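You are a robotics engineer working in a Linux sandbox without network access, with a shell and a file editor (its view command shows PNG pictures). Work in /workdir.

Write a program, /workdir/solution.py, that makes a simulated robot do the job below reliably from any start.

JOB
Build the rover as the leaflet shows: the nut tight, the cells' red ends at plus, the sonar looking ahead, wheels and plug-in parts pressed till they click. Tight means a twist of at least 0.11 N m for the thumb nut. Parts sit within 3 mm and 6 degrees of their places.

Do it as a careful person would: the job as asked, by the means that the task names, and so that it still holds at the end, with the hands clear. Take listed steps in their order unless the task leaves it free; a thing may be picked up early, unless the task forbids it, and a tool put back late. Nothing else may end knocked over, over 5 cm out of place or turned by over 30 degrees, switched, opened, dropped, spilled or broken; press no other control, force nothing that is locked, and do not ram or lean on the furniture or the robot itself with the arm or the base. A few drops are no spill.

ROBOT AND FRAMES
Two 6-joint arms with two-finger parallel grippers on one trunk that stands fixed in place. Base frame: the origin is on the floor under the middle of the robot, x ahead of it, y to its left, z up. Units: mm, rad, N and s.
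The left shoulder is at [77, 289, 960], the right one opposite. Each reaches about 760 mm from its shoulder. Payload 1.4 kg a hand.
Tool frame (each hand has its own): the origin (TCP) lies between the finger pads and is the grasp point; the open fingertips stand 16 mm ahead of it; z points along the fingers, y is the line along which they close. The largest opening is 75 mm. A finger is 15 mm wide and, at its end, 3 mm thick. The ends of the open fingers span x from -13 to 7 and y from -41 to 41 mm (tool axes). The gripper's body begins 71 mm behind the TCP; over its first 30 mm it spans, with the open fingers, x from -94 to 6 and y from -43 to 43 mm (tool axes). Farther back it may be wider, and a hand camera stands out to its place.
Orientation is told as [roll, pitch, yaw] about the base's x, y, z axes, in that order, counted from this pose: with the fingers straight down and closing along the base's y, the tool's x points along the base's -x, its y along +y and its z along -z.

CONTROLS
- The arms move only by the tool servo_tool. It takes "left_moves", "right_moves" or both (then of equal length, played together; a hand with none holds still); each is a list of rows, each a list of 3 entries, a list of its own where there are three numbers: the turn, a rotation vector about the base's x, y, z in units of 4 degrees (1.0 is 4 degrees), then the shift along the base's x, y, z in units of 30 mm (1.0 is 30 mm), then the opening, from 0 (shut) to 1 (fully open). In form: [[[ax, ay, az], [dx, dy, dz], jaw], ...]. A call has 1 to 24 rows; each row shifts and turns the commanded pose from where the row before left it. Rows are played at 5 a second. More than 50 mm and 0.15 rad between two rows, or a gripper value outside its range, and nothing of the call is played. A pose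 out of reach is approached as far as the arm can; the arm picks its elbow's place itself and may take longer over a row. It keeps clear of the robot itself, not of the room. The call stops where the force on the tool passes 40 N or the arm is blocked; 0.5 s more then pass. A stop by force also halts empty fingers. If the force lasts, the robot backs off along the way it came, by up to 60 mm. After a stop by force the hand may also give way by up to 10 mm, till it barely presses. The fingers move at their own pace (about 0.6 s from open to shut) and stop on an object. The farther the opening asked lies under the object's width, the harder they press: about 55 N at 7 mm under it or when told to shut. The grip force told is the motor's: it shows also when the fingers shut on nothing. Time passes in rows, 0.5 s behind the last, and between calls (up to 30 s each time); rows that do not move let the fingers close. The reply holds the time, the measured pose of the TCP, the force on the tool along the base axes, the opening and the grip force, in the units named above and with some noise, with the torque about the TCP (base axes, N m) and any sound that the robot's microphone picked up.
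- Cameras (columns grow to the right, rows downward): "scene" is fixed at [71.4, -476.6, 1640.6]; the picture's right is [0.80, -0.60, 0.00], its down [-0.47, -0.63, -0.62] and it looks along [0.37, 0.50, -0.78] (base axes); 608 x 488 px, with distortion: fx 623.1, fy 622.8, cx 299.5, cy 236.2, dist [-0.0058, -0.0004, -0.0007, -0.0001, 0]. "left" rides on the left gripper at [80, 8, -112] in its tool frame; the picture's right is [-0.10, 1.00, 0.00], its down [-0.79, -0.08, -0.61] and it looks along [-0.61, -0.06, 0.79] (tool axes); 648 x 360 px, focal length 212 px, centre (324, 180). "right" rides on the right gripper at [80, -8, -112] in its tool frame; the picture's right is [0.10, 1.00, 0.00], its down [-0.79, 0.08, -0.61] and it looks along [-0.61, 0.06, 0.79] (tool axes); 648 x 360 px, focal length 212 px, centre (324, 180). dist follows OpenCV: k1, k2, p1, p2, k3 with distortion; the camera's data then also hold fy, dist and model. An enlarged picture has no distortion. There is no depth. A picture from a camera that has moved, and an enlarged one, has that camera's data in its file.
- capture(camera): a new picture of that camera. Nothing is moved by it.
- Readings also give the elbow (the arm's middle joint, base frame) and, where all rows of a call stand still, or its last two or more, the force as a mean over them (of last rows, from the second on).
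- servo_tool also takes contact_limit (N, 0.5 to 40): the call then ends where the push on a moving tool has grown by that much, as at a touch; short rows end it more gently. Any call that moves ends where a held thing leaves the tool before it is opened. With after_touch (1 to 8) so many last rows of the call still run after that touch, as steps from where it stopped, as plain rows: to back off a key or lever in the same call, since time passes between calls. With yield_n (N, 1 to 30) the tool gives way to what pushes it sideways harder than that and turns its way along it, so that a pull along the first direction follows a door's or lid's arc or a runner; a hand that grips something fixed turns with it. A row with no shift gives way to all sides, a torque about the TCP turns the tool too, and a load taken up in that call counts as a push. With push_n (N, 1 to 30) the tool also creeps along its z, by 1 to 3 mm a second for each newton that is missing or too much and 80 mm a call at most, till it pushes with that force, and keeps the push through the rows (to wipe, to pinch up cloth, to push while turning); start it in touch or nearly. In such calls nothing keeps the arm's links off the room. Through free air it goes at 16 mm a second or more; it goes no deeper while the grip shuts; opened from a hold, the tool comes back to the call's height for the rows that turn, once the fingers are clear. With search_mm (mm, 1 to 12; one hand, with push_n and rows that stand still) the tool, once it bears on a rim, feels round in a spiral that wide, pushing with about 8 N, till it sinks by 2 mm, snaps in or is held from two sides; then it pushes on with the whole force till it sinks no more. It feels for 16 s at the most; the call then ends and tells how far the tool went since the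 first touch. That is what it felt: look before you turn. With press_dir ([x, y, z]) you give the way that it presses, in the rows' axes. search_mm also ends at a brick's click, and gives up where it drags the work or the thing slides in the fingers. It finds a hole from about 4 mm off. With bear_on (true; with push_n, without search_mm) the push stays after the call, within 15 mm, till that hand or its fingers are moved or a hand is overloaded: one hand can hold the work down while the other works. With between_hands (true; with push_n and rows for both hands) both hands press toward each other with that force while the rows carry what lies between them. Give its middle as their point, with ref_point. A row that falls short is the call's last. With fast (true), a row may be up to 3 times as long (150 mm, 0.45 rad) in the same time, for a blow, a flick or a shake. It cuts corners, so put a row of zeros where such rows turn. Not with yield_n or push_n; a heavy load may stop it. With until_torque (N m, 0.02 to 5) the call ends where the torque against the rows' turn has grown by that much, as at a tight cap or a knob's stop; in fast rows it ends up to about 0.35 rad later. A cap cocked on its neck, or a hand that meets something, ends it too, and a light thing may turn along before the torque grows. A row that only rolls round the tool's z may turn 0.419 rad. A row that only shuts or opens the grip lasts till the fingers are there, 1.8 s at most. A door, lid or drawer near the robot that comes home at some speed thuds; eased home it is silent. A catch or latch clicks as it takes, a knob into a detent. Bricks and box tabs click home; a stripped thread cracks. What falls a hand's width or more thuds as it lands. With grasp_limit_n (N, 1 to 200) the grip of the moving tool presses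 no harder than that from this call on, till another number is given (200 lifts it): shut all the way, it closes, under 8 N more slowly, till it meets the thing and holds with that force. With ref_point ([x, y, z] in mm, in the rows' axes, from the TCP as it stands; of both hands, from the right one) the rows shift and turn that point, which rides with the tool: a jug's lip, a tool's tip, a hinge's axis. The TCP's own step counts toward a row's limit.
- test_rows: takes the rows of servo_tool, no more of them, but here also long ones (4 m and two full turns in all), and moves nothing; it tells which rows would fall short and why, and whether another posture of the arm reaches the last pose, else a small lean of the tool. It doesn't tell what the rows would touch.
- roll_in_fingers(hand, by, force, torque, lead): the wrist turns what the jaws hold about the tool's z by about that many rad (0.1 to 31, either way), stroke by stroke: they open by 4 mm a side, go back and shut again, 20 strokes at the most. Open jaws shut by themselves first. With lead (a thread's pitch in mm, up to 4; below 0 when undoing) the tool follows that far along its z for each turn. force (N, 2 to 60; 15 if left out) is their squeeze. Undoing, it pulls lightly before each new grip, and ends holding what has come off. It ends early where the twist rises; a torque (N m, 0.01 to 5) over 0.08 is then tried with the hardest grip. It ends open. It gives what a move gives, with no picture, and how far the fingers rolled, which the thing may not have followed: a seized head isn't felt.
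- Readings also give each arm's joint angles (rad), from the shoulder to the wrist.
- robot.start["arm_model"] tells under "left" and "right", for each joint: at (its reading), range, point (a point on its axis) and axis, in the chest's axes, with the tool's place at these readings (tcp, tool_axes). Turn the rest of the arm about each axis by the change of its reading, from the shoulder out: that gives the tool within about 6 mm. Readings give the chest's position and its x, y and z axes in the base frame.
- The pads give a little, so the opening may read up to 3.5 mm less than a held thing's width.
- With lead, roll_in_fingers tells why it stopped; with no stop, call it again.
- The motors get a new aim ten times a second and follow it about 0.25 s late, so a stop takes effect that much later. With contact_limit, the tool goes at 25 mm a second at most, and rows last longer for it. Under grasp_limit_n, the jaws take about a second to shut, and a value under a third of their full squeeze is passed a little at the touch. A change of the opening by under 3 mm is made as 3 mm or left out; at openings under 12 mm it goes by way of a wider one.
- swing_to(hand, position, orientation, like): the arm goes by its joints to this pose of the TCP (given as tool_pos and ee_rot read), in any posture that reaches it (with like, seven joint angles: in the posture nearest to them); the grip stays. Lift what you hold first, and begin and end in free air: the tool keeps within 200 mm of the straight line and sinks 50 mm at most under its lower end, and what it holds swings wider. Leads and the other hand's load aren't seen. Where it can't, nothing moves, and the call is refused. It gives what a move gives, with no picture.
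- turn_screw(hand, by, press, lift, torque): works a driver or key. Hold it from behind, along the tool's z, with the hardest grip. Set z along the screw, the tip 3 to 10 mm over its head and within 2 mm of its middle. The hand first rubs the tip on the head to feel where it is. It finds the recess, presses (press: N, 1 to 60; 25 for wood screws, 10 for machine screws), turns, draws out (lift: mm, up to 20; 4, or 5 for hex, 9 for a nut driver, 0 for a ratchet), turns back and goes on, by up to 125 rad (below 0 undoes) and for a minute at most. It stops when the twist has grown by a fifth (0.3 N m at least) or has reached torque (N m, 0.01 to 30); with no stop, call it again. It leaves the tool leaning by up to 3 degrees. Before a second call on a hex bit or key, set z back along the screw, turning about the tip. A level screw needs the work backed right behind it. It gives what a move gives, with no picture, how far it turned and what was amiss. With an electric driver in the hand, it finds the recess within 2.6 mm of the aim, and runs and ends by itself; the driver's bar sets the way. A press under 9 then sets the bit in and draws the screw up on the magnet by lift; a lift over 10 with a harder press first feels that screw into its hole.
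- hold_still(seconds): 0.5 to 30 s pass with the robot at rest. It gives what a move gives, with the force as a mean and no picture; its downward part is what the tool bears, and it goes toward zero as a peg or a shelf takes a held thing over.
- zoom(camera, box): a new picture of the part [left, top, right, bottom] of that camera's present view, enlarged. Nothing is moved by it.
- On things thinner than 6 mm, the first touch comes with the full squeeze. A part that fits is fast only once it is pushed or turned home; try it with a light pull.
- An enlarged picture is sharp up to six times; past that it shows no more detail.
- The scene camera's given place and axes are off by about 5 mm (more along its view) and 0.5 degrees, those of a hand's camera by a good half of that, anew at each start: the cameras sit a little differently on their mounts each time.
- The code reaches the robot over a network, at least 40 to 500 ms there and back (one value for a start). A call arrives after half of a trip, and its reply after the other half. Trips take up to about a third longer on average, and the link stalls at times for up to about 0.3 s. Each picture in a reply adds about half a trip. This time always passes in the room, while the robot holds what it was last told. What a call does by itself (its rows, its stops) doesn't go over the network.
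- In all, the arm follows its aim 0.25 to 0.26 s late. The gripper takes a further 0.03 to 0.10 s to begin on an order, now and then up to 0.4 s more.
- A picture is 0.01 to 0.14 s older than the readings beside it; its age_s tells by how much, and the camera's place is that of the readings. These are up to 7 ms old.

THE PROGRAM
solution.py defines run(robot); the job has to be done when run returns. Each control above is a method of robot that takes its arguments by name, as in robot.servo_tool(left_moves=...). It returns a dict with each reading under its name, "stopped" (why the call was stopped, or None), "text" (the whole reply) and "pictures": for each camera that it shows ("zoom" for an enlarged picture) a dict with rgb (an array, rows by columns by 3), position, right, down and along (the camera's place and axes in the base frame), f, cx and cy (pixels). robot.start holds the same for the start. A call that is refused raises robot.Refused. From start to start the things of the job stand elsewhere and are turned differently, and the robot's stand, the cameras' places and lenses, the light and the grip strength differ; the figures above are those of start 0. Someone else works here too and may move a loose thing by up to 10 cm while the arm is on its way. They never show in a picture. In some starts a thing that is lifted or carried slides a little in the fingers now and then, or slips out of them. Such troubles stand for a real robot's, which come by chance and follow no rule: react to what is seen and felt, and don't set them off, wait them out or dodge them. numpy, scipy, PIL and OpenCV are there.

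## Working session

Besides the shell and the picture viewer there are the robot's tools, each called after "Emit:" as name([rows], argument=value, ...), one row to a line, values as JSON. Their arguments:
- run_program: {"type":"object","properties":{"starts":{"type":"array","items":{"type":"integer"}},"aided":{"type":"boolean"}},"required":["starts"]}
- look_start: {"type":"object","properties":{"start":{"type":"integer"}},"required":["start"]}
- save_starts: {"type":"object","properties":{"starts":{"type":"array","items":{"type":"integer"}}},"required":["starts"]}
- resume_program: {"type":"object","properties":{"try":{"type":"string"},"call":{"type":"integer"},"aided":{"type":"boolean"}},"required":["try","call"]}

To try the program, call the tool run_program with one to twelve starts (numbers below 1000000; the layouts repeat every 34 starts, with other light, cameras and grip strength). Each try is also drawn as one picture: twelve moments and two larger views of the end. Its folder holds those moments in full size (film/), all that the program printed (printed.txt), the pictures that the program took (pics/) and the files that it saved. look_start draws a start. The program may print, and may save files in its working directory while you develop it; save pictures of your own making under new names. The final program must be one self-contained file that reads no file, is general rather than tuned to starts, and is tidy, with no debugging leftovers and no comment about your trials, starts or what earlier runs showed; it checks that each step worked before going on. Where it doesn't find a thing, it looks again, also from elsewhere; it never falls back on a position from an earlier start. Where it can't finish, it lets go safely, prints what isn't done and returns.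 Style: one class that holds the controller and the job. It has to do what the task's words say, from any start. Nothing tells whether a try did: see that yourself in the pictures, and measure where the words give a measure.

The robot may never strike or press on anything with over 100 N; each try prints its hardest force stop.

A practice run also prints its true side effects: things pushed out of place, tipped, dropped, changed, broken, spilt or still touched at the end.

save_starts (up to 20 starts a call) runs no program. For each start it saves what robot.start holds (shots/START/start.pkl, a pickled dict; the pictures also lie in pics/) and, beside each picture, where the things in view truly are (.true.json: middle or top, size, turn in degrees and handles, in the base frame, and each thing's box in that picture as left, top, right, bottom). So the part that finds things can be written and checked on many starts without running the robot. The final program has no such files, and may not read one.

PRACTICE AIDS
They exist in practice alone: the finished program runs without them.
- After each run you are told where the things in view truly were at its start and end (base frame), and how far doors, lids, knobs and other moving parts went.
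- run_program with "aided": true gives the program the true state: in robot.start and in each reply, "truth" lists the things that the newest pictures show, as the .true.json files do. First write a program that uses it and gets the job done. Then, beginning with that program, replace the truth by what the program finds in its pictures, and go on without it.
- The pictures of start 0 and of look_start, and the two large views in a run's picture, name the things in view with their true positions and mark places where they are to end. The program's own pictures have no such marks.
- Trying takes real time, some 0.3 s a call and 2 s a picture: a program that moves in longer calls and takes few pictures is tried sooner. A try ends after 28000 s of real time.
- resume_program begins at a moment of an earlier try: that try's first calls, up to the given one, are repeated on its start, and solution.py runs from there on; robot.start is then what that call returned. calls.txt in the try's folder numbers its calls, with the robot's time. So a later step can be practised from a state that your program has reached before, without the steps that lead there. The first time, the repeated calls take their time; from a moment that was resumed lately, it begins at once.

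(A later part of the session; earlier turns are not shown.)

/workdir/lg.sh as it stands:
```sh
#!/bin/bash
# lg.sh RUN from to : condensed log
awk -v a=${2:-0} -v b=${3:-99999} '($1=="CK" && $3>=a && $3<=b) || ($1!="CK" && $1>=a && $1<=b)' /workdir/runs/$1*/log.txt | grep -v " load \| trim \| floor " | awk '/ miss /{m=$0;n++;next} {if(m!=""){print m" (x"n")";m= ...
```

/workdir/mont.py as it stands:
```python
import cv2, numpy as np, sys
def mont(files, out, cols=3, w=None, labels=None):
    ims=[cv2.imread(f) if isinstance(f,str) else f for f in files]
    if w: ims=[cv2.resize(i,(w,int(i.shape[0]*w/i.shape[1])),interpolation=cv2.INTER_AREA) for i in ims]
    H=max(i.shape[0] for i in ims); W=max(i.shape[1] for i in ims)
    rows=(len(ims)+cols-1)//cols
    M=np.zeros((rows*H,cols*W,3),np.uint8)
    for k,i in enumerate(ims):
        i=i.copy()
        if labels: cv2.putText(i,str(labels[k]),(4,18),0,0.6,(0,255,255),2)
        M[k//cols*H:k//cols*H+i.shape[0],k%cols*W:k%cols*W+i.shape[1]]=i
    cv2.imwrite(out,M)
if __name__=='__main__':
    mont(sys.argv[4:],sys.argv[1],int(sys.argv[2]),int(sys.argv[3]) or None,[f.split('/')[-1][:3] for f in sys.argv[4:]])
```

```bash
cd /workdir; cat src/i_handle.py
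```

```text
    # ------------------------------------------------------------ taking and putting

    def see_part(self, pic, part, mm, degrees):
        """Look for a part that lies within so many mm and degrees of where it was last seen, or failing that nearby."""
        flat, others = part.floor is not None, self.scenery(pic, part)

        def sought(floor, mm, degrees):
            guess = laid_flat(part.kind, part.pose, self.table() + floor) if flat else part.pose
            seen = self.match(pic, part.kind.shape, guess, others, (mm, mm, 0.8 if flat else 2),
                              (0.5, 0.5, degrees) if flat else degrees, seek=2.5 * mm,
                              turns=10 * np.arange(-(degrees // 8), degrees // 8 + 1))
            seen.floor = floor
            return seen

        seen = sought(part.floor, mm, degrees)
        by_board = flat and grown(self.board.astype(np.uint8), 30)[cells_of(part.pose[:3, 3])]
        for floor in dict.fromkeys([part.floor] + [0.0, BOARD] * bool(by_board)):
            if seen.score < 0.7 and (moved := sought(floor, 12, 24)).score > max(seen.score + 0.12, part.kind.likeness):
                seen = moved
        self.tell("part", part, pic, seen, part.pose)
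        if seen.score > 0.75 * part.kind.likeness:
            part.pose, part.floor = seen.pose, seen.floor
        return seen.score > 0.75 * part.kind.likeness

    def see_load(self, pic):
        """Find how the part sits between the fingers: as it was taken, unless a slide fits clearly better.

        The picture tells little of a shift along the line of sight, so a slide is taken to be mostly downward.
        Edges behind the part can feign a slide; its skin then still looks as it did.
        """
        part, across = pic.arm.load, pic.tool[:3, 1]
        pose = pic.tool @ part.taken

        def sought(way, mm, degrees):
            side = unit(np.cross(across, way))
            return self.match(pic, part.kind.shape, pose, self.scenery(pic, part), mm, (1, degrees, 1),
                              np.c_[side, across, np.cross(side, across)], seek=2 * max(mm))

        seen = sought(pose[:3, 3] - pic.pose[:3, 3], (0.8, 0.4, 0.25), 2)
        if seen.mark < 0.8 and (slid := sought(Z, (1.3, 0.4, 4), 10)).mark > max(seen.mark + 0.12, part.kind.likeness):
            self.tell("slid", round(slid.score, 2), np.round(gap(pose, slid.pose) * (1, 1, 1, 57, 57, 57), 1), part.skin and (round(agreement(pic, pose, *part.skin), 2), round(agreement(pic, slid.pose, *part.skin), 2)))
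            if not part.skin or agreement(pic, pose, *part.skin) < max(0.7, agreement(pic, slid.pose, *part.skin)):
                seen, part.taken = slid, inverse(pic.tool) @ slid.pose
        self.tell("load", part, pic, seen)
        part.held = inverse(pic.tool) @ seen.pose if seen.score > 0.8 * part.kind.likeness else part.taken

    def eye_load(self, arm):
        self.check_load(arm)
        part = arm.load
        pic = self.photo(arm, carry(self.tool(arm), part.held[:3, 3]), 50 + part.kind.size.max())
        self.see_load(pic)
        local = inverse(pic.pose) @ pic.tool @ part.held
        rays = unit(carry(local, self.random.uniform(-0.42, 0.42, (1500, 3)) * part.kind.size))
        depth, hidden = (cast([thing], np.zeros(3), rays)[0] for thing in ((part.kind.shape, local), self.scenery(pic)[0]))
        points = (rays.T * depth).T[depth < hidden]
        part.taken, part.skin = part.held, (carry(inverse(local), points), colours_at(pic.rgb, pixels(pic, points[None])))

    def take(self, part, move):
        arm, hold, kind = move.arm, move.hold, part.kind
        part.pose, arm.opening = frame(part.pose[:3, 3], move.start[:3, :3]), min(FULL_OPENING, hold.width + 12)

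        def above(mm):
            return shifted(part.pose @ hold.pose, mm * Z)

        self.travel(arm, solve(arm, above(30))[0], 3)
        if not self.see_part(self.photo(arm, part.pose[:3, 3], 90), part, 4, 8):
            self.lose(part, "is not where it was")
        if np.greater(apart(part.pose, move.start), (14, 15)).any():
            raise Setback(f"the {kind.name} has been moved")
        self.settle(arm, above(kind.depth + 4 + (kind.shape.corners @ upward(part.pose)).max()), 2.5, 6)
        self.settle(arm, above(0))
        if self.see_part(self.photo(arm, part.pose[:3, 3], 70), part, 1.5, 2):
            self.settle(arm, above(0))
        held = inverse(self.tool(arm)) @ part.pose
        across = held[:3, :3] @ hold.pose[:3, 1]
        part.taken = part.held = nudged(held, np.r_[-held[1, 3] * Y, np.cross(across, Y)])
        self.grip(arm, 0, grasp_limit_n=200)
        self.tell("grip", part, hold.width, self.width(arm), gap(inverse(hold.pose), part.held))
        if not -4.5 < self.width(arm) - hold.width < 1.5:
            self.let_go(arm, hold.width + 12)
            self.lose(part, "was missed by the fingers")
        arm.load, part.width, part.skin = part, self.width(arm), None
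        self.lift(arm, 40, 2)
        self.eye_load(arm)

    def let_go(self, arm, opening):
        self.grip(arm, opening)
        arm.load = None
        self.lift(arm, 45)

    def lose(self, part, how):
        self.parts.remove(part)
        self.lost_at = self.pose_of(part)[:3, 3]
        if part.kind is WHEEL:
            self.lost_wheel = self.pose_of(part)
        raise Setback(f"the {part.kind.name} {how}")

    def check_load(self, arm):
        if self.width(arm) < arm.load.width - 4:
            part, arm.load = arm.load, None
            part.pose = self.tool(arm) @ part.held
            self.lose(part, "slipped out of the fingers")

    def put_down(self, part, move):
        arm = move.arm
        self.travel(arm, solve(arm, shifted(move.goal @ inverse(part.held), 25 * Z))[0], 3)
        self.eye_load(arm)
        goal = move.goal @ inverse(part.held)
        self.settle(arm, shifted(goal, 4 * Z), 3, 3)
        self.glide(arm, shifted(goal, -3 * Z), 2)
        self.push(arm, move.goal[:3, 3], [-Z, -2 * Z])
        self.relax(arm)
        part.pose, part.floor = move.goal, 0.0
        self.let_go(arm, part.width + 11)
        if not self.see_part(self.photo(arm, part.pose[:3, 3], 80), part, 3, 8):
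            self.lose(part, "is not where it was put")

    def set_aside(self, arm):
        """Put a load down on the table much as it is held; from a little higher if the fingers reach too far under it."""
        part = arm.load
        obstacles, pose = self.obstacles(part), self.tool(arm) @ part.held
        poses, spot_costs = resting_poses(part.kind, upward(pose), self.free_spots(part, obstacles))
        for mm in (0, 3, 6, 10):
            goals = frame(mm * Z) @ poses.reshape(-1, 4, 4)
            costs = spot_costs.ravel() + self.costs(arm, goals @ inverse(part.held), part.width + 8, obstacles)
            if np.isfinite(costs.min()):
                return self.put_down(part, SimpleNamespace(arm=arm, goal=goals[costs.argmin()]))
        raise Setback(f"there is no room to put the {part.kind.name} down")

    def draw_near(self, part):
        """Slide a part that cannot be taken where it lies to a handier place, under the tips of the shut fingers."""
        height = (part.kind.shape.corners @ upward(part.pose)).max() * Z
        arm, tool = self.fingertips_on(part, part.pose[:3, 3] + height, 8)
        self.travel(arm, solve(arm, shifted(tool, 25 * Z))[0], 3)
        if not self.see_part(self.photo(arm, part.pose[:3, 3], 90), part, 4, 8):
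            self.lose(part, "is not where it was")
        top, ways = part.pose[:3, 3] + height, np.array([turn(Z, degrees)[0] for degrees in range(0, 360, 15)])
        lanes = top + np.linspace(20, 70, 6)[:, None, None] * ways
        crowding = grown(self.heights(part) - np.float32(self.table()), part.kind.size.max() / 2)[cells_of(lanes)]
        costs = (np.abs(np.linalg.norm((lanes[-1] - arm.root)[:, :2], axis=1) - 380) + 3 * np.minimum(crowding, 15).sum(axis=0)
                 + 100 * ~self.bare[cells_of(lanes[-1])])
        way = 70 * ways[costs.argmin()]
        self.tell("slide", part.kind.name, arm.side, top.round(), way.round(), tool[:3, 2])
        self.settle(arm, shifted(tool, top - carry(tool, TIP) + 4 * Z), 2, 2)
        self.sweep(arm, SHOULDER, 7, -Z)
        commands = np.array(self.commands(arm, self.straight(arm, shifted(self.tool(arm), way), 5)))
        self.send([(arm, commands + self.pushing(arm, self.joints(arm), top, -4 * Z))], 2)
        self.relax(arm)
        self.lift(arm, 30, 2)
        part.pose = shifted(part.pose, way)
        if not self.see_part(self.photo(arm, part.pose[:3, 3], 120), part, 8, 16):
            self.lose(part, "is not where it was slid")

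    def sight_load(self, arm, seat):
        """By how much the load misses a pose in the chassis's frame."""
        self.check_load(arm)
        self.see_load(self.sight_chassis(arm, carry(self.chassis, seat[:3, 3]), span=110))
        miss = gap(seat, inverse(self.chassis) @ self.tool(arm) @ arm.load.held)
        self.tell("miss", arm.load, miss)
        return miss

    def line_up(self, arm, pose, ways, mm, along, **options):
        """Hold the load at a pose in the chassis's frame, by sight."""
        def measure():
            return np.kron(np.eye(2), self.chassis[:3, :3]) @ self.sight_load(arm, pose)

        return self.trim(arm, measure, arm.load.held[:3, 3], ways, mm, along, **options)

    def approach(self, arm, pose, ways, mm, along):
        self.glide(arm, shifted(self.chassis @ pose @ inverse(arm.load.held), 3 * Z), 6, 1)
        return self.line_up(arm, pose, ways, mm, along)

    def lower_in(self, arm, mouth):
        """Line the load up over the mouth of its seat, let it down by the shoulder alone, and wiggle it in."""
        point = carry(self.chassis, mouth[:3, 3])
        down = self.arc(arm, SHOULDER, point, -Z)
        if self.approach(arm, shifted(mouth, -4 * down @ self.chassis[:3, :3]), [down], 0.6, 2.2):
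            self.sweep(arm, SHOULDER, 9, -Z)
            circle = [2 * turn(Z, degrees)[0] - 3 * Z for degrees in range(0, 600, 60)]
            self.push(arm, point, [-1.5 * Z, -3 * Z, *circle, -4 * Z])

    def stand_wheel(self, arm):
        """Let the wheel stand free on the table, which is at its shaft's level, and take it again just as it stands."""
        wheel, level = arm.load, WHEEL.seats[0][2, 3]
        self.grip(arm, wheel.width + 5)
        self.grip(arm, 0)
        self.check_load(arm)
        pic = self.sight_chassis(arm, carry(self.tool(arm), wheel.held[:3, 3]), span=110)
        guess = pic.tool @ wheel.held
        guess[2, 3] = self.chassis[2, 3] + level
        seen = self.match(pic, WHEEL.shape, guess, self.scenery(pic, wheel), (2, 2, 0.2), 2, seek=6)
        self.tell("stood", round(seen.score, 2), np.round(gap(pic.tool @ wheel.held, seen.pose) * (1, 1, 1, 57, 57, 57), 1))
        if seen.score > WHEEL.likeness:
            wheel.taken = wheel.held = inverse(pic.tool) @ seen.pose

    def slide_on(self, arm, seat):
        """Stand a wheel on the table before its shaft, line it up by the wrist, and sweep it on by the arm's first joint."""
        inward, axes = way_in(WHEEL, seat), self.chassis[:3, :3]
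        mouth, side = shifted(seat, -WHEEL.travel * inward), np.cross(Z, inward)
        point = carry(self.chassis, mouth[:3, 3])
        down, across = self.arc(arm, SHOULDER, point, -Z), self.arc(arm, HEADING, point, axes @ inward)
        start, headway = shifted(mouth, 0.7 * inward + 0.1 * Z - 10 * across @ axes), across @ axes @ inward
        self.sight_load(arm, mouth)
        for aims in ((0, 0, 0.8, -0.8), (0, 0.6, -0.6, 1.3, -1.3)):
            self.approach(arm, shifted(start, -4 * down @ axes), [down, across], 1.2, 2.5)
            self.sweep(arm, SHOULDER, self.sight_load(arm, mouth)[2] + 3, -Z)
            self.stand_wheel(arm)
            for aim in aims:
                self.line_up(arm, shifted(start, aim * side), [across], 0.3, 7, tries=6, wrist_only=True)
                miss = self.sight_load(arm, mouth)[:3]
                for _ in range(3):
                    if miss @ inward < -0.5:
                        self.sweep(arm, HEADING, 4 - miss @ inward / headway, across)
                    else:
                        self.push(arm, point, [axes @ (1.5 * inward + np.cos(a) * side + np.sin(a) * Z) for a in range(10)] + [axes @ inward])
                    miss = self.sight_load(arm, mouth)[:3]
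                    if miss @ inward > 1.4:
                        self.glide(arm, shifted(self.tool(arm), (12.5 - miss @ inward) * axes @ inward), 2)
                        miss = self.sight_load(arm, mouth)[:3]
                    if miss @ inward > 1.4 or (miss @ inward > -1 and np.linalg.norm(np.cross(miss, inward)) > 1.5):
                        break
                self.tell("force", self.force(arm), self.chassis[:2, 3])
                if miss @ inward > WHEEL.bite and np.linalg.norm(np.cross(miss, inward)) < 2.5:
                    return
                self.relax(arm)
                self.sweep(arm, HEADING, 9 + max(0, miss @ inward) / headway, -across)
        raise Setback("the wheel does not go on")

    def enter(self, arm, seat):
        """Bring the load into the mouth of its seat. Where it lands beside that, draw back and aim anew.

        Later aims differ mostly along the line of sight, in which the part's place in the fingers is least sure.
        """
        kind, drift, level = arm.load.kind, np.zeros(3), X + Y
        mouth = shifted(seat, kind.travel * Z)
        self.sight_load(arm, mouth)
        sight = unit((mouth[:3, 3] - (inverse(self.chassis) @ self.tool(arm) @ self.mount(arm))[:3, 3]) * level)
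        for mm in (0, 0, 0.9, -0.9, 1.6, -1.6, 0.5, -0.5):
            self.lower_in(arm, shifted(mouth, mm * sight + drift))
            miss = self.sight_load(arm, mouth)[:3]
            self.tell("force", self.force(arm), self.chassis[:2, 3])
            if self.clicked() or (-miss[2] > kind.bite and np.linalg.norm(miss[:2]) < 2.5):
                return
            drift = (0.5 * drift - 0.3 * np.clip(miss - mm * sight, -2, 2) + self.random.normal(0, 0.25, 3)) * level
            self.relax(arm)
            self.glide(arm, shifted(self.tool(arm), 8 * Z), 4, 0)
        raise Setback(f"the {kind.name} does not go in")

    def push(self, arm, point, forces):
        """Add forces to the push at a point, one for each row."""
        self.send([(arm, self.command(arm) + self.pushing(arm, self.joints(arm), point, np.array(forces)))], 1)

    def bear(self, pushes, start, peak):
        """Raise the force of each push from start to a peak, and ease it off to one that can be kept up; gives that.

        At the peak the hands sway, so that a part which is jammed against a wall of its seat comes free.
        """
        end = min(peak, *(push.lasting for push in pushes))
        rise, fall = np.linspace(start, peak, int(abs(peak - start) / 4) + 2)[1:], np.linspace(peak, end, 4)[1:] if end < peak else []
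        forces, sways = np.r_[rise, [peak] * len(SWAYS), fall], np.pad(SWAYS, ((len(rise), len(fall)), (0, 0)))
        self.send([(push.arm, push.base + np.clip(forces[:, None] * (push.per_newton + sways @ push.sway), -LEADS, LEADS))
                   for push in pushes])
        self.tell("bear", peak, end, [round(np.linalg.norm(self.force(push.arm))) for push in pushes])
        return end

    def bear_till(self, done, pushes, least, most):
        """Push harder step by step till it is done, within what the arms can give."""
        force, most = 4, min(most, *(push.most for push in pushes))
        with contextlib.suppress(Cramped):
            for peak in (*range(least, most, 4), most, most):
                if not done():
                    force = self.bear(pushes, force, peak)

    def loaded(self, arm, point, way):
        """What it takes for a hand to push at a point, and to sway.

        Pushing down, it sways sideways and twists. Pushing along the level, it rocks as the mirror image of the other hand.
        """
        angles = self.joints(arm)
        most, lasting = self.strength(arm, angles, point, way)
        sways = np.eye(6)[[0, 1, 5]] if way[2] < -0.5 else np.pad(60 * np.array([np.cross(Z, way), way[1] * Z]), ((0, 1), (3, 0)))
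        return SimpleNamespace(arm=arm, base=self.motors(arm), per_newton=self.pushing(arm, angles, point, way), most=most,
                               lasting=lasting, sway=sways @ jacobian(arm, angles, point) / STIFFNESS)

    def press(self, arm, point, kind, most):
        """Push a part down at a point; one that clicks, till it does so, with no more than so many newtons."""
        self.push(arm, point, [-2 * Z, -4 * Z])
        if kind.push:
            self.bear_till(self.clicked, [self.loaded(arm, point, -Z)], kind.push // 2, most)

    def relax(self, *arms):
        """Take the push off the hands, leaving them where they are."""
        self.send([(arm, np.linspace(self.command(arm), self.motors(arm), 7)[1:]) for arm in arms], 1)

    def seat(self, part, move):
        """Put the load in its seat, and press it home unless it is one that takes both hands."""
        arm, kind = move.arm, part.kind
        seat = inverse(move.chassis) @ move.goal
        inward = way_in(kind, seat)
        above = shifted(seat, 14 * Z - (kind.travel + 5) * inward + (kind is WHEEL) * (16 * Z - 4 * inward))
        self.travel(arm, solve(arm, self.chassis @ above @ inverse(part.held))[0], 3)
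        (self.slide_on if kind is WHEEL else self.enter)(arm, seat)
        home, part.seat = self.chassis @ seat, min(kind.seats, key=lambda listed: apart(listed, seat)[0])
        if kind not in (NUT, WHEEL):
            self.glide(arm, shifted(home @ inverse(part.held), -2 * Z), 3, 1)
            self.press(arm, home[:3, 3], kind, min(34, 2 * kind.push))
        self.relax(arm)
        self.let_go(arm, part.width + 8)
        self.loosen_chassis(1, 0.5)
        part.fast = part.has_clicked = self.clicked() and kind.push > 0
        if not part.fast:
            self.inspect(part, self.sight_chassis(arm, home[:3, 3]))
            part.fast = kind in (MOTOR, CLAMP) and part.proud < 1.5

    def see_seated(self, pic, part):
        """Look for a part in its seat, and note how far it stands proud of that."""
        kind, inward = part.kind, way_in(part.kind, part.seat)
        proud = 0 if part.fast else 4 if kind in (NUT, WHEEL) else 2
        seen = self.match(pic, kind.shape, self.chassis @ shifted(part.seat, -proud * inward), self.scenery(pic, part),
                          0.7 + (proud + 1) * np.abs(inward), 2.5, self.chassis[:3, :3], seek=3 + proud)
        miss = gap(part.seat, inverse(self.chassis) @ seen.pose)
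        self.tell("inspect", part, pic, seen, miss)
        part.proud, seen.shown = -miss[:3] @ inward, seen.score > 0.8 * kind.likeness
        seen.seated = seen.shown and np.linalg.norm(np.cross(miss[:3], inward)) < 3.5 and -2.5 < part.proud < kind.travel - 1.5
        return seen

    def inspect(self, part, pic=None):
        """Make sure that a part is in its seat, looking from up to three sides."""
        for pic in (pic, None, None):
            seen = self.see_seated(pic or self.view_seat(part), part)
            if seen.seated:
                return
        if not seen.shown:
            self.lose(part, "is not in its seat")
        self.unseat(part, seen.pose, "is beside its seat")

    def view_seat(self, part, slant=0.7):
        """A picture of a part's seat from above, slanting to some side."""
        place, best = self.pose_of(part)[:3, 3], Z + slant * unit(self.random.normal(size=3) * (1, 1, 0))
        return self.sight_chassis(self.look_from(place, 170, 350, lambda ways: ways @ best), place, 5, 2)

    def unseat(self, part, pose, how):
        part.pose, part.floor, part.seat, part.fast, part.has_clicked = pose, None, None, False, False
        raise Setback(f"the {part.kind.name} {how}")

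    def tell(self, *args):
        pass
```

```bash
cd /workdir; cat src/k_job.py; ./lg.sh 070_start37 1880 2300
```

```text
    # ------------------------------------------------------------ the job

    def tell_ends(self, part):
        """Find the top of a line sensor by its label, and that of the sonar by how high its eyes sit."""
        axes, twin = part.pose[:3, :3], frame(axes=turn(Y, 180))
        arm = self.look_from(part.pose[:3, 3], 140, 400, lambda ways: np.minimum(np.abs(ways @ axes[:, 2]), 0.8)
                             - (part.kind is SONAR) * 0.6 * ways @ axes[:, 1])
        pic = self.photo(arm, part.pose[:3, 3], 70)
        if not self.see_part(pic, part, 4, 8):
            part.pose = part.pose @ twin
            if not self.see_part(pic, part, 4, 8):
                self.lose(part, "is not where it was")
        local = inverse(pic.pose) @ part.pose
        if part.kind is SENSOR:
            end, steps = np.sign(inverse(local)[2, 3]), np.linspace(-4, 4, 9)
            face = carry(local, [[(x, y, 13 * end) for x in steps] for y in steps])
            dark, bright = np.percentile(colours_at(pic.rgb, pixels(pic, face)).mean(axis=-1), (15, 90))
            marks, part.ends_told = (end * (bright - 1.5 * dark - 10), 0), True
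        else:
            marks = [fit(pic, SONAR.shape, pose, self.scenery(pic, part), None, spread(0.5, 1), (1.0, 0.7)).metal
                     for pose in (local, local @ twin)]
            part.ends_told = abs(axes[2, 2]) > 0.7
        self.tell("ends", part, pic, marks)
        if marks[1] > marks[0]:
            part.pose = part.pose @ twin

    def mount_part(self, part):
        """Bring a part to a free seat of its kind, by way of as many new grips as it needs."""
        seats = self.free_seats(part.kind)
        if part.kind is WHEEL:
            seats = [seat @ frame(axes=turn(X, degrees)) for seat in seats for degrees in (0, -15, 15)]
        slides = 0
        for _ in range(9):
            if part.kind in (SENSOR, SONAR) and not part.ends_told:
                self.tell_ends(part)
            if not (move := self.plan(part, seats)):
                if (slides := slides + 1) > 3 or part.floor != 0:
                    self.lose(part, "cannot be taken as it was seen to lie")
                self.draw_near(part)
                continue
            self.tell("plan", part, move)
            self.take(part, move)
            if move.seating:
                return self.seat(part, move)
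            self.put_down(part, move)
        raise Setback(f"the {part.kind.name} cannot be brought to its seat")

    def search(self):
        """Look for the missing parts from many places, beginning where the last one was lost."""
        middle = self.chassis[:3, 3]
        near = middle if self.lost_at is None else np.r_[self.lost_at[:2], self.table()]
        places = [np.array([x, y, self.table()]) for x in (340, 480, 620) for y in range(-450, 451, 180)]
        for place in [near, middle] * 2 + sorted(places, key=lambda place: np.linalg.norm(place - near)):
            if place is near:
                self.gather_seated(near)
            if not self.missing():
                break
            slant = Z + 0.5 * unit(self.random.normal(size=3))
            arm = self.look_from(place, 240, 520, lambda ways: ways @ slant)
            self.scan(arm, self.lost_at is not None)
            if self.missing() and self.lost_at is not None and np.linalg.norm(place - middle) < 130:
                self.gather_strays(arm)
        self.chart()
        if self.missing():
            self.lost_at = near
            raise Setback(f"a {self.missing()[0].name} is nowhere to be seen")

    def recover(self):
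        """After a setback: get the hands free and clear, and see where the chassis is."""
        self.relax(*self.arms)
        for arm in self.arms:
            if arm.load and (arm.load.seat is not None or self.width(arm) < arm.load.width - 4):
                if arm.load.seat is None:
                    self.check_load(arm)
                self.let_go(arm, arm.load.width + 8)
            elif self.tool(arm)[2, 3] < self.table() + 70:
                if not arm.load and self.width(arm) > arm.opening + 5:
                    self.grip(arm, self.width(arm) + 9)
                try:
                    self.lift(arm, 45)
                except Cramped:
                    self.free(arm)
        for arm in self.arms:
            if arm.load:
                self.set_aside(arm)
        try:
            self.sight_chassis(self.look_down(self.chassis[:3, 3]), self.chassis[:3, 3], 8, 3, 220)
        except Setback:
            self.find_chassis()

    def get_ready(self):
        """Find the chassis, learn how each arm errs, and survey the table."""
        for arm in self.arms:
            self.swing(arm, self.motors(arm))
        self.find_chassis()
        for arm in self.arms:
            self.overlook(arm, 420, self.chassis[1, 3] + np.sign(arm.root[1]) * 200)
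            if not (self.learn_mount(arm) and self.calibrate(arm)):
                raise Setback(f"the {arm.side} camera does not show the chassis well")
        self.survey()
        self.ready = True

    def next_step(self):
        """What is to be done next in the leaflet's order, as words and a call; None once the rover is built."""
        if not self.ready:
            return "find the parts", self.get_ready
        if self.missing():
            return f"find the {self.missing()[0].name}", self.search
        if self.awkwardness(self.chassis[None])[0] > self.bearable:
            return "bring the chassis within reach", self.station
        for kind in LEAFLET_ORDER:
            parts = [part for part in self.parts if part.kind is kind]
            proud = [part for part in parts if part.seat is not None and not part.fast]
            loose = [part for part in parts if part.seat is None]
            if proud and kind not in (NUT, WHEEL):
                return f"press the {kind.name} home", functools.partial(self.press_home, proud[0])
            if loose:
                return f"mount the {kind.name}", functools.partial(self.mount_part, min(loose, key=lambda part: part.pose[0, 3]))
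            if proud and kind is NUT:
                return "tighten the thumb nut", functools.partial(self.tighten, proud[0])
            if proud:
                return "press the wheels home", functools.partial(self.squeeze_wheels, parts)
        return None

    def build(self):
        """Work through the leaflet. After a setback the step is tried anew, with the chassis put right if it fails again."""
        setbacks, patience, shaken = collections.Counter(), 36, False
        while step := self.next_step():
            words, call = step
            self.heard, self.tries = "", setbacks[words]
            held_fast = [part for part in self.parts if part.fast and part.kind.push]
            if self.tries > 6 or not patience:
                break
            try:
                if shaken and self.ready:
                    self.recover()
                else:
                    self.tell("step", words)
                    call()
                    del setbacks[words]
                shaken = False
            except Setback as setback:
                print(f"Setback ({words}): {setback}.")
                self.tell("setback", setback)
                setbacks[words], patience, shaken = self.tries + 1, patience - 1, True
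                if self.tries % 2:
                    self.bearable = -1.0
            for part in held_fast if "pop" in self.heard else ():
                part.fast = False
        self.retire()
        print(f"Not done: {step[0]}, and what follows that in the leaflet." if step else "The rover is built.")

    def retire(self):
        """Let go of what is held, and draw both arms back."""
        for arm in self.arms:
            for action in (self.set_aside,) * bool(arm.load) + (lambda arm: self.route(arm, arm.home, 2),):
                with contextlib.suppress(Setback):
                    action(arm)
1893.9 part tail lamp 0.75 183 [0.6 1.7 -2.2 0.5 -0.3 0.1] sw 0.02
1899.1 part tail lamp 0.62 165 [-0.4 -0.9 0.4 -0.4 0.3 -0.6] sw -0.16
1901.8 grip 15.6 14.6 [0.8 0. 1. 0. -0.5 0. ]
1924.2 part tail lamp 0.85 156 [1.1 -1.3 0.1 0.3 0.2 1.9] sw 0.07
1924.2 plan tail lamp left SEAT [6. 6.] 15.6
1931.5 part tail lamp 0.89 193 [0.3 -1.4 0.2 -0.1 0.1 0.7] sw 0.09
1935.2 part tail lamp 0.48 203 [0.4 -0.1 -0.6 0.2 -0.5 -0. ] sw 0.01
1937.8 grip 15.6 14.9 [-0.2 0. 0.4 -0. -0.6 0. ]
1960.5 miss [-0.6 0.1 -9.1 3.2 -1.5 1.2] (x6)
1960.5 force [-0.6 -0.3 0.4] [461.14 188.72]
1966.8 bear 9 9 [9]
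1970.0 bear 13 13 [12]
1973.2 bear 17 17 [17]
1976.4 heard snap
1976.4 bear 21 21 [19]
1976.4 SWAY 21
CK 1163 1982 mount the sonar
1991.2 part sonar 0.57 700 [-0. 3.6 -0.4 -0.7 -0.3 -0.2] sw -0.11
1991.2 ends [23.8 -49. ]
1991.2 plan sonar right [411. -69.] [51. 39.] 36.0
2000.2 part sonar 0.50 676 [-1.5 -0.7 -0.6 0.1 -0. 0.4] sw 0.03
2008.3 part sonar 0.45 561 [-0.9 0.2 -0.5 0.1 0.2 -0.1] sw 0.01
2011.5 grip 36.0 35.0 [-0.8 0. 0.6 0. -0.1 0. ]
2031.5 part sonar 0.51 600 [0.6 -1.2 0.1 -0. -0.1 -0.1] sw 0.03
2037.7 part sonar 0.52 700 [-0.1 0.8 -0.2 0.2 0.2 -0.1] sw 0.07
2037.7 ends [-58.9 -99.1]
2037.7 plan sonar left SEAT [12. 12.] 36.0
2053.4 part sonar 0.55 645 [1.3 1.1 -0.3 0.1 0. 0.2] sw 0.01
2059.7 part sonar 0.54 539 [-1.2 -1.4 0.1 0. -0.1 -0.1] sw -0.00
2062.8 grip 36.0 35.0 [-0.4 0. 0.3 -0. 0.1 0. ]
2065.0 slid 0.48 [1.4 -2.3 -2.7 4.4 2.1 0.1] None
2081.9 miss [-0.3 1.1 -2.4 2.3 -0. -0.1] (x4)
2081.9 force [-2. 1.3 4.6] [461.39 187.93]
2088.8 bear 13 13 [12]
2092.6 bear 17 13 [13]
2096.6 bear 21 13 [13]
2100.8 bear 25 13 [14]
2105.0 bear 27 13 [14]
2109.2 bear 27 13 [14]
2114.2 inspect sonar 0.10 544 [-0. -0.3 8.7 1. 0.2 0.3] loose [-0.1 -0.9 8.1] sw 0.01 d 178
2117.5 inspect sonar 0.12 631 [-0.6 -0.4 6.1 0.6 0.6 -0.5] loose [-1. -0.3 6.2] sw 0.01 d 200
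2121.9 inspect sonar 0.29 618 [0.7 1.9 -3.6 -3.7 0.6 -0.2] loose [0.1 2.4 -2.5] sw -0.00 d 220
2121.9 setback the sonar is not in its seat
2121.9 recover
CK 1237 2128 find the sonar
2132.4 inspect sonar 0.52 591 [-0.4 0.2 -4.7 -3.1 -1. -0.2] loose [0.3 -0.1 -6.6] sw -0.07 d 195
2136.3 clue sonar 0.70 [636. 189. 753.] [0. 1. 0.01]
2136.3 colour sonar 400 0.5
CK 1245 2136 mount the sonar
2143.0 part sonar 0.31 535 [-11.1 -11.5 2.1 0.4 -0.3 0.2] sw -0.02
2143.0 part sonar 0.29 547 [-10.8 -11.4 2. 0.3 -0.4 0.1] sw -0.02
2143.0 setback the sonar is not where it was
2143.0 recover
CK 1252 2152 find the sonar
2156.5 clue sonar 0.58 [637. 192. 752.] [-0.01 1. -0. ]
2156.5 colour sonar 400 0.66
CK 1257 2156 bring the chassis within reach
2156.5 station [450. 200.] 164.99999999999977 []
CK 1274 2190 mount the sonar
2194.9 part sonar 0.17 683 [-0.3 -2.9 4.7 -0.4 -0.3 -0.5] sw 0.01
2194.9 part sonar 0.22 655 [-5.5 -8.3 3.7 -0.6 -0.2 -1.9] sw -0.01
2194.9 setback the sonar is not where it was
2194.9 recover
CK 1281 2204 find the sonar
2207.6 clue sonar 0.62 [636. 191. 753.] [-0. 1. 0.]
2207.6 colour sonar 400 0.64
CK 1286 2208 mount the sonar
2214.4 part sonar 0.23 700 [-8. -13. 2.5 -0. -0.2 0.2] sw -0.02
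2214.4 part sonar 0.21 693 [-3.3 -10.9 2.5 -0.1 -0.1 0.3] sw -0.06
2214.4 setback the sonar is not where it was
2214.4 recover
CK 1293 2223 find the sonar
2226.6 clue sonar 0.82 [637. 190. 752.] [0. 1. -0.]
2226.6 colour sonar 400 0.58
CK 1298 2227 bring the chassis within reach
2226.6 station [450.96 198.33] 164.02659890950795 []
CK 1298 2227 mount the sonar
2240.1 part sonar 0.26 700 [-7.8 -13.7 3.4 -0.1 -0.2 -0.4] sw 0.04
2240.1 part sonar 0.18 700 [3.9 -2.9 5.2 -0.3 -0.1 1.8] sw -0.00
2240.1 setback the sonar is not where it was
2240.1 recover
CK 1311 2256 find the sonar
2260.5 clue sonar 0.72 [637. 190. 751.] [0.01 1. -0. ]
2260.5 colour sonar 400 0.66
CK 1316 2260 mount the sonar
2267.2 part sonar 0.21 654 [-7.1 -8. 4.6 -0.4 -0.2 2.8] sw 0.01
2267.2 part sonar 0.17 672 [0.5 -4. 5.3 -0.6 -0.3 4.2] sw 0.01
2267.2 setback the sonar is not where it was
2267.2 recover
CK 1324 2276 find the sonar
2280.0 clue sonar 0.68 [637. 189. 750.] [0.01 1. -0.01]
2280.0 colour sonar 400 0.69
CK 1329 2280 bring the chassis within reach
2280.0 station [449.95 198.44] 164.06569177161964 []
CK 1329 2280 mount the sonar
2286.9 part sonar 0.17 679 [-8.1 -6.6 5.3 -0.5 -0.4 -9.1] sw -0.07
2286.9 part sonar 0.17 700 [-0.5 0.7 6.5 -0.3 -0.6 2.8] sw -0.02
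2286.9 setback the sonar is not where it was
2286.9 recover
CK 1336 2295 find the sonar
2299.5 clue sonar 0.70 [638. 191. 751.] [-0.01 1. -0. ]
2299.5 colour sonar 400 0.74
```

```bash
cd /workdir; cat src/g_survey.py; cat at.py; ls runs/070_start37 | head -30; ls runs/070_start37/v2[0-3]*
```

```text
    # ------------------------------------------------------------ finding things

    def overlook(self, arm, ahead, aside):
        """Go to a high pose from which the table is seen round a place."""
        side = np.sign(arm.root[1])
        tilt = np.clip((ahead - 360) / 6, 5, 35)
        place = (270 + 2 * tilt, side * np.clip(side * aside, 20, 460), self.table() + 335)
        self.travel(arm, solve(arm, frame(place, turn(Y, -tilt) @ DOWN))[0], 3)

    def spot_chassis(self, arm):
        """Look for the yellow deck in all that a hand's camera sees. Glare pales it, so several shades are tried."""
        pic = self.snap(arm, np.r_[0, 0, arm.lens.size])
        red, yellow, _ = np.moveaxis(tints(pic), -1, 0)
        boxes = [cv2.minAreaRect(points[:, :2].astype(np.float32)) for shade in (0.5, 0.6, 0.75, 1.0)
                 for points, area in blobs(pic, (yellow > shade) & (red > 0.05) & (red < 0.5), self.table() + DECK, 16)[:5]
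                 if area > 2500 and (np.abs(np.median(points[:, :2], axis=0) - (500, 0)) < (300, 450)).all()]
        for middle, (first, second), degrees in sorted(boxes, key=lambda box: np.abs(np.log(np.sort(box[1]) / (100, 245))).sum())[:3]:
            close = self.photo(arm, np.r_[middle, self.table()], 300)
            for heading in degrees + 90 * (first > second) + np.array([0, 180]):
                before = self.chassis, self.learnt.copy()
                self.expect_chassis(middle, heading)
                if self.see_chassis(close, 25, 9):
                    return True
                self.chassis, self.learnt = before
        return False

    def find_chassis(self):
        for ahead, aside in ((480, 100), (480, -100), (400, 250), (400, -250), (560, 200), (560, -200)):
            arm = self.arms[aside < 0]
            self.overlook(arm, ahead, aside)
            if self.spot_chassis(arm):
                return
        raise Setback("the chassis is nowhere to be seen")

    def learn_tint(self, pic):
        """The table's colour in this camera, from beside the chassis."""
        uv = self.random.uniform(0, 1, (20000, 2)) * pic.size
        beyond = (np.abs(carry(inverse(self.chassis), on_plane(pic, uv, self.table()))[:, :2]) - (50, 122)).max(axis=1)
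        u, v = uv[(beyond > 10) & (beyond < 70)].astype(int).T
        samples = tints(pic)[v, u]
        pic.arm.table_tint = commonest_tint(samples, np.median(samples, axis=0))

    def size_up(self, pic, kind, place, ups, leaning=False):
        """The best fit of a kind of part that rests near a place with one of the axes up."""
        others, tries = self.scenery(pic), []
        leans = [np.zeros(3), X, Y, -X, -Y][:5 if leaning else 1]
        for up, lean in itertools.product(ups, leans):
            ways = len(variants(kind, lying(kind, up, place, 0)))
            for heading in np.arange(0, 360 / ways, 15):
                pose = nudged(lying(kind, up, place, heading), np.r_[4 * Z * lean.any(), 0.35 * lean])
                tries.append((*slide(pic, kind.shape, inverse(pic.pose) @ pose, others, 0.4 * kind.size.max() + 6, 1.0), pose))
        fits = []
        for local, _, pose in sorted(tries, key=lambda tried: -tried[1])[:10 if leaning else 4]:
            pose[:3, 3] = on_plane(pic, pixels(pic, local[:3, 3]), pose[2, 3])
            fits.append(self.match(pic, kind.shape, pose, others, *((5, 12) if leaning else ((10, 10, 2.5), (0.7, 0.7, 12)))))
        return max(fits, key=lambda seen: seen.score)

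    def convinces(self, pic, kind, seen, share=0.15):
        """Whether a fit shows a whole part, with its outline and, as a shadow has not, a share of its colour."""
        if seen.score < kind.likeness + 0.08 or not within(pic, pixels(pic, carry(seen.local, kind.shape.corners)), 3).all():
            return False
        points = carry(seen.local, self.random.uniform(-0.45, 0.45, (400, 3)) * kind.size)
        paints = cast([(kind.shape, seen.local), *self.scenery(pic)], np.zeros(3), unit(points))[1]
        u, v = pixels(pic, points[paints == PAINT[kind.paint]]).astype(int).clip(0, pic.size - 1).T
        self.tell("colour", kind.name, len(u), round(painted(pic, kind.paint)[v, u].sum() / max(1, len(u)), 2))
        return painted(pic, kind.paint)[v, u].sum() >= share * len(u)

    def clues(self, pic, kind):
        """Places on the table, not taken by known things, that show about as much of a kind's colour as it has."""
        places, table, wood = [], painted(pic, "table"), painted(pic, "wood")
        areas = np.prod(kind.size) / kind.size
        ring = np.array([turn(Z, a)[0] for a in range(0, 360, 15)]) * (0.6 * kind.size.max() + 8)
        for points, area in blobs(pic, painted(pic, kind.paint), self.table() + np.median(kind.size) / 2, 3):
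            place = points.mean(axis=0)
            local = carry(inverse(pic.pose), np.vstack([place, place + ring]))
            uv = pixels(pic, local[1:])
            u, v = uv[within(pic, uv, 0)].astype(int).T
            if (0.15 * areas.min() < area < 1.3 * np.linalg.norm(areas) and 200 < place[0] < 800
                    and np.linalg.norm(local[0]) < 650 and (table | wood)[v, u].sum() > 5
                    and np.isinf(cast(self.scenery(pic), np.zeros(3), unit(local[:1]))[0][0])):
                places.append(np.r_[place[:2], self.table() + BOARD * (wood[v, u].sum() > table[v, u].sum() / (1 + 2 * (kind is CELL)))])
        return places

    def missing(self):
        return [kind for kind in SEARCH_ORDER if sum(part.kind is kind for part in self.parts) < len(kind.seats)]

    def add_part(self, kind, pose, floor):
        """Note a part that is found. A wheel's faces look the same, so a lost one is taken to have turned or tipped the least."""
        axis, moved = self.lost_wheel[:3, 0], (pose - self.lost_wheel)[:3, 3]
        if kind is WHEEL and pose[:3, 0] @ (axis - Z * np.tanh(moved @ axis / 10)) < 0:
            pose = pose @ frame(axes=HALF_TURN)
        self.parts.append(Part(kind, tidied(kind, pose), floor))

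    def note_rest(self):
        """Wheels stand in frames beside the cells, with the face that belongs outward toward the cells' red ends."""
        wheels, cells = ([part for part in self.parts if part.kind is kind and part.seat is None] for kind in (WHEEL, CELL))
        for wheel, cell in itertools.product(wheels, cells):
            along = wheel.pose[:3, 0] @ cell.pose[:3, 0]
            if abs(along) > 0.9 and apart(wheel.pose, cell.pose)[0] < 105 and not wheel.ends_told:
                wheel.pose, wheel.ends_told = wheel.pose @ frame(axes=turn(Z, 180 * (along < 0))), True
                for part in [wheel] + [cell for cell in cells if apart(wheel.pose, cell.pose)[0] < 105]:
                    part.pose, part.floor = laid_flat(part.kind, part.pose, self.table() + BOARD), BOARD
                stamp(self.frames, WHEEL_FRAME, frame((*wheel.pose[:2, 3], BOARD), wheel.pose[:3, :3]))

    def gather(self, pic, any_way):
        """Take a closer look at whatever in a picture could be a missing part."""
        for kind in self.missing():
            for place in self.clues(pic, kind):
                if kind not in self.missing() or any(np.linalg.norm(self.pose_of(part)[:2, 3] - place[:2]) < 12 for part in self.parts):
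                    continue
                close = self.photo(pic.arm, place + 8 * Z, 70 + kind.size.max())
                for ups, leaning in ((kind.rests[:1], False), (kind.rests[1:], False), (kind.rests[:2], True))[:1 + 2 * any_way]:
                    seen = self.size_up(close, kind, place, ups, leaning)
                    self.tell("clue", kind, close, seen)
                    in_chassis = overlap(carry(inverse(self.chassis), seen.pose[None, :3, 3])[:, :2], (52, 124))
                    if self.convinces(close, kind, seen, 0.5 if leaning else 0.15) and (leaning or not in_chassis):
                        self.add_part(kind, seen.pose, None if leaning else place[2] - self.table())
                        break

    def oddities(self, pic, kind):
        """The pixels of the chassis that show no deck where it should be bare, or a kind's colour where nothing has it."""
        uv = 3 * np.indices(pic.size // 3).T + 1.5
        paints = cast(self.scenery(pic), np.zeros(3), rays_at(pic, uv).reshape(-1, 3))[1].reshape(uv.shape[:2])
        unlike = np.abs(PALETTE - PALETTE[PAINT[kind.paint]]).max(axis=1) > 50
        unlike[[PAINT["table"], PAINT["finger"], PAINT["unsure"]]] = False
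        deck, other = (cv2.resize(cv2.erode(mask.astype(np.uint8), np.ones((3, 3))), pic.size, interpolation=cv2.INTER_NEAREST) > 0
                       for mask in (paints == PAINT["deck"], unlike[paints]))
        return (deck & ~painted(pic, "gold")) | (other & painted(pic, kind.paint))

    def gather_strays(self, arm):
        """Find the missing parts that have come to lie on the chassis."""
        pic = self.sight_chassis(arm, self.chassis[:3, 3], 4, 2, 220)
        for kind in self.missing():
            height = self.table() + DECK + 3
            for points, area in blobs(pic, self.oddities(pic, kind), height + np.median(kind.size) / 2, 4)[:2]:
                if kind in self.missing() and area > 0.2 * np.prod(kind.size) / kind.size.max():
                    place = np.r_[points.mean(axis=0)[:2], height]
                    close = self.sight_chassis(arm, place, span=80 + kind.size.max())
                    seen = self.size_up(close, kind, place, kind.rests, leaning=True)
                    self.tell("clue", kind, close, seen)
                    if self.convinces(close, kind, seen, 0.55):
                        self.add_part(kind, seen.pose, None)

    def free_seats(self, kind):
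        taken = [part.seat[:3, 3] for part in self.parts if part.seat is not None]
        return [seat for seat in kind.seats if not any(np.allclose(seat[:3, 3], place, atol=1) for place in taken)]

    def gather_seated(self, near):
        """Find the missing parts that sit in a seat of their kind near a place."""
        for kind in self.missing():
            for part in (Part(kind, self.chassis @ seat, seat=seat) for seat in self.free_seats(kind)):
                if kind in self.missing() and np.linalg.norm((part.pose[:3, 3] - near)[:2]) < 45:
                    seen = self.see_seated(pic := self.view_seat(part), part)
                    if seen.seated and self.convinces(pic, kind, seen):
                        self.parts.append(part)

    def scan(self, arm, any_way=False):
        """Note the bare table and the wheel rest, and find missing parts, in what a camera sees beyond its fingers."""
        (width, height), places = arm.lens.size, MAP_PLACES + self.table() * Z
        for left in (0, 0.45 * width):
            pic = self.snap(arm, (left, 0, left + 0.55 * width, 0.55 * height))
            local = carry(inverse(pic.pose), places)
            uv = pixels(pic, local)
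            shown = within(pic, uv, 1) & (local[..., 2] > 50) & (np.linalg.norm(local, axis=-1) < 800)
            on_deck = carry(inverse(self.chassis), on_plane(pic, uv[shown], self.table() + DECK / 2))
            shown[shown] = (np.abs(on_deck[:, :2]) > (62, 135)).any(axis=1)
            u, v = uv[shown].astype(int).T
            for paint, known in (("table", self.bare), ("wood", self.wood)):
                known[shown] |= cv2.morphologyEx(painted(pic, paint).astype(np.uint8), cv2.MORPH_OPEN, np.ones((5, 5)))[v, u] > 0
            self.gather(pic, any_way)

    def chart(self):
        """Guess how high all else stands: the wider a patch that is not seen to be flat, the higher."""
        self.note_rest()
        known = np.zeros(MAP_SHAPE, np.float32)
        for body, pose in [(CHASSIS, self.chassis)] + [(part.kind.shape, self.pose_of(part)) for part in self.parts]:
            stamp(known, body, pose)
        self.bare = joined(self.bare | (grown(known, 16) > 0), [self.chassis[:3, 3]])
        board = cv2.morphologyEx(self.wood.astype(np.uint8), cv2.MORPH_OPEN, np.ones((4, 4)))
        board = cv2.morphologyEx(board, cv2.MORPH_CLOSE, np.ones((25, 25))) > 0
        self.board |= joined(board, [part.pose[:3, 3] for part in self.parts if part.floor == BOARD and part.seat is None])
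        behind = np.maximum.accumulate(self.bare, axis=0) | (MAP_PLACES[..., 0] > 500)
        width = cv2.distanceTransform((behind & ~self.bare & ~(self.board & self.wood)).astype(np.uint8), cv2.DIST_L2, 3) * CELL_MM
        cone = np.minimum(3.5 * np.maximum(width - 3, 0), np.where(MAP_PLACES[..., 0] > 480, 300, 100))
        self.ground = np.max([cone, BOARD * self.board, self.frames], axis=0).astype(np.float32)
        self.bare &= ~self.board

    def survey(self):
        ahead, aside = self.chassis[:2, 3]
        for arm in self.arms[::-1]:
            for farther, wider in ((60, 90), (-70, 270)):
                self.overlook(arm, ahead + farther, aside + wider * np.sign(arm.root[1]))
                self.scan(arm)
        self.chart()
"""at.py RUN cols width clocks... -> tmp/m.png"""
from t40 import *
import sys,subprocess
run=sys.argv[1]; Z_=[(pic_time(run,c)[0],c) for c in zooms(run)]; fs=[]
for t in map(float,sys.argv[4:]):
    tt,c=min(Z_,key=lambda z:abs(z[0]-t)); print('%.0f'%tt,c,end='; '); fs.append('runs/%s/pics/%03d_zoom.png'%(run,c))
subprocess.run(['python3','mont.py','tmp/m.png',sys.argv[2],sys.argv[3],*fs])
calls.txt
ck_0_0.0.pkl
ck_1017_1717.8.pkl
ck_103_132.2.pkl
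ck_1079_1833.1.pkl
ck_1163_1981.5.pkl
ck_1237_2128.1.pkl
ck_1245_2136.3.pkl
ck_1252_2151.8.pkl
ck_1257_2156.5.pkl
ck_1274_2189.8.pkl
ck_1281_2203.7.pkl
ck_1286_2207.6.pkl
ck_1293_2222.7.pkl
ck_1298_2226.6.pkl
ck_1311_2256.1.pkl
ck_1316_2260.5.pkl
ck_1324_2276.4.pkl
ck_1329_2280.0.pkl
ck_1336_2295.4.pkl
ck_134_189.3.pkl
ck_166_244.5.pkl
ck_194_288.0.pkl
ck_249_369.2.pkl
ck_593_1017.7.pkl
ck_686_1138.5.pkl
ck_743_1219.0.pkl
ck_790_1309.3.pkl
ck_820_1362.4.pkl
ck_848_1413.7.pkl
runs/070_start37/v2000_part.jpg
runs/070_start37/v2008_part.jpg
runs/070_start37/v2020_load.jpg
runs/070_start37/v2031_part.jpg
runs/070_start37/v2037_part.jpg
runs/070_start37/v2053_part.jpg
runs/070_start37/v2059_part.jpg
runs/070_start37/v2065_load.jpg
runs/070_start37/v2070_load.jpg
runs/070_start37/v2072_load.jpg
runs/070_start37/v2114_inspect.jpg
runs/070_start37/v2117_inspect.jpg
runs/070_start37/v2121_inspect.jpg
runs/070_start37/v2132_inspect.jpg
runs/070_start37/v2136_sonar_0.70.jpg
runs/070_start37/v2143_part.jpg
runs/070_start37/v2156_sonar_0.58.jpg
runs/070_start37/v2194_part.jpg
runs/070_start37/v2207_sonar_0.62.jpg
runs/070_start37/v2214_part.jpg
runs/070_start37/v2226_sonar_0.82.jpg
runs/070_start37/v2240_part.jpg
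runs/070_start37/v2260_sonar_0.72.jpg
runs/070_start37/v2267_part.jpg
runs/070_start37/v2280_sonar_0.68.jpg
runs/070_start37/v2286_part.jpg
runs/070_start37/v2299_sonar_0.70.jpg
```

```bash
cd /workdir; python3 at.py 070_start37 4 380 2059 2065 2081 2114 2117 2121 2132 2136 2143 2194 2214 2240
```

```text
2060 1272; 2065 1275; 2078 1285; 2114 1298; 2119 1301; 2122 1304; 2132 1311; 2136 1314; 2143 1319; 2195 1348; 2214 1360; 2240 1376; 
```

View /workdir/tmp/m.png

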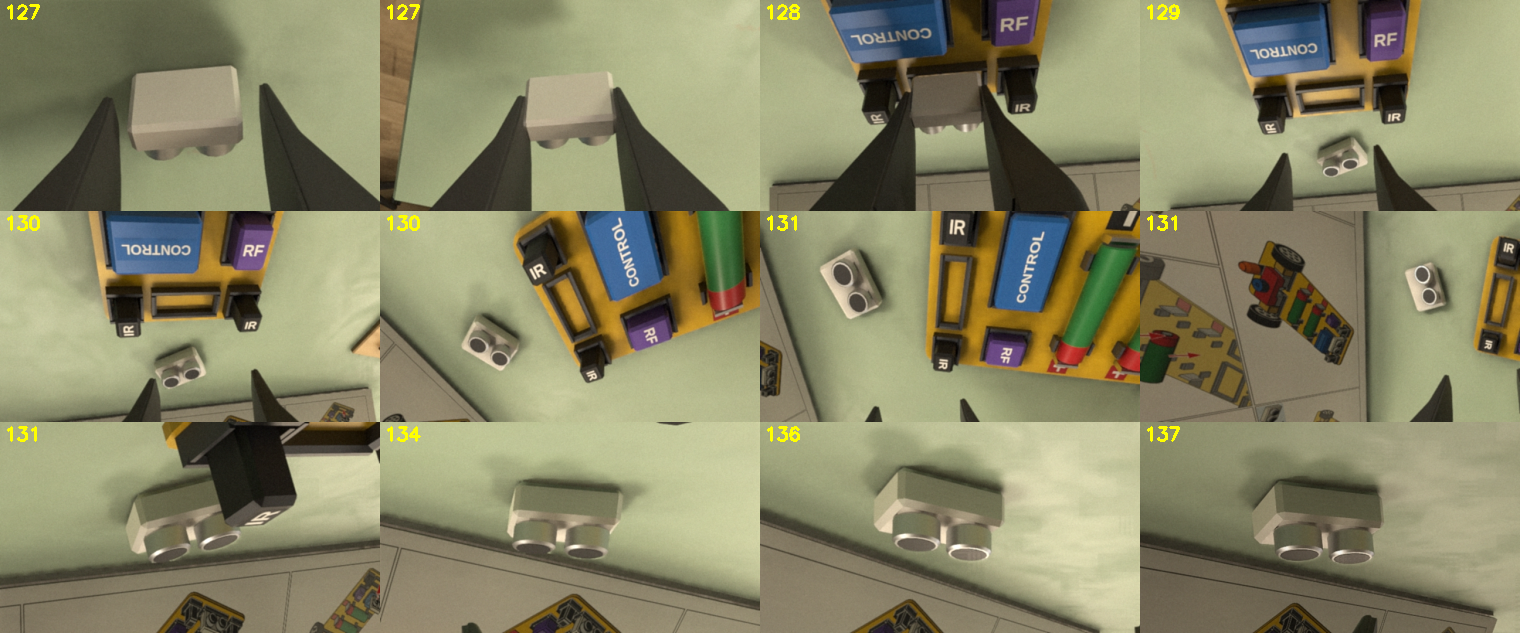

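```bash
cd /workdir; python3 mont.py tmp/m2.png 4 380 runs/070_start37/v2136_sonar_0.70.jpg runs/070_start37/v2143_part.jpg runs/070_start37/v2194_part.jpg runs/070_start37/v2114_inspect.jpg; ls runs/070_start37/film; ls runs/070_start37/*.png; ./lg.sh 070_start37 0 140 | head -70
```

```text
00_0s.png
01_50s.png
02_127s.png
03_214s.png
04_332s.png
05_514s.png
06_786s.png
07_968s.png
08_1193s.png
09_1470s.png
10_2007s.png
11_2308s.png
runs/070_start37/film.png
runs/070_start37/map.png
runs/070_start37/v121_ends.png
runs/070_start37/v131_ends.png
runs/070_start37/v154_ends.png
runs/070_start37/v160_ends.png
CK 0 0 find the parts
 78.4 clue wheel 0.33 [536. -177. 765.] [0. -0. 1.]
 78.4 clue gear motor 0.15 [592. -54. 753.] [0. 0. 1.]
 78.4 clue radio 0.80 [455. -146. 752.] [0. 0. 1.]
 78.4 clue tail lamp 0.87 [606. -54. 752.] [0. 1. 0.01]
 78.4 colour tail lamp 197 0.7
 78.4 clue sonar 0.44 [444. -27. 759.] [-0. 1. -0.]
 78.4 clue line sensor 0.90 [536. -178. 749.] [0. 1. -0.]
 78.4 colour line sensor 400 0.58
 78.4 clue line sensor 0.76 [460. -22. 750.] [-0.01 1. 0. ]
 78.4 colour line sensor 400 0.26
 78.4 clue gear motor 0.68 [480. 81. 754.] [-0.01 -0. 1. ]
 78.4 colour gear motor 189 0.97
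 78.4 clue gear motor 0.61 [446. 316. 754.] [0. -0. 1.]
 78.4 colour gear motor 85 0.53
 78.4 clue controller 0.87 [515. 315. 752.] [0.01 0. 1. ]
 78.4 colour controller 400 0.56
 89.1 clue radio 0.88 [456. -147. 752.] [0. -0. 1.]
 89.1 colour radio 400 0.83
 89.1 clue sonar 0.76 [412. 36. 758.] [0. 1. 0.]
 89.1 colour sonar 400 0.98
 98.8 clue thumb nut 0.90 [635. 314. 751.] [0. -0. 1.]
 98.8 colour thumb nut 369 0.97
 98.8 clue cell 0.66 [556. 452. 756.] [0.01 -0. 1. ]
 98.8 colour cell 313 0.92
 98.8 clue cell 0.71 [594. 441. 756.] [0.02 0. 1. ]
 98.8 colour cell 301 0.75
 98.8 clue wheel 0.76 [625. 391. 767.] [-0. 0. 1.]
 98.8 colour wheel 286 0.77
 98.8 clue wheel 0.72 [647. 469. 767.] [-0. -0. 1.]
 98.8 colour wheel 235 0.63
 106.3 clue motor clamp 0.86 [450. 524. 750.] [0. -0.01 1. ]
 106.3 colour motor clamp 395 1.0
CK 88 106 bring the chassis within reach
 106.3 station [470. 180.] 89.99999999999984 []
CK 103 132 mount the gear motor
 132.2 plan gear motor left SEAT [0. 0.] 20.0
```

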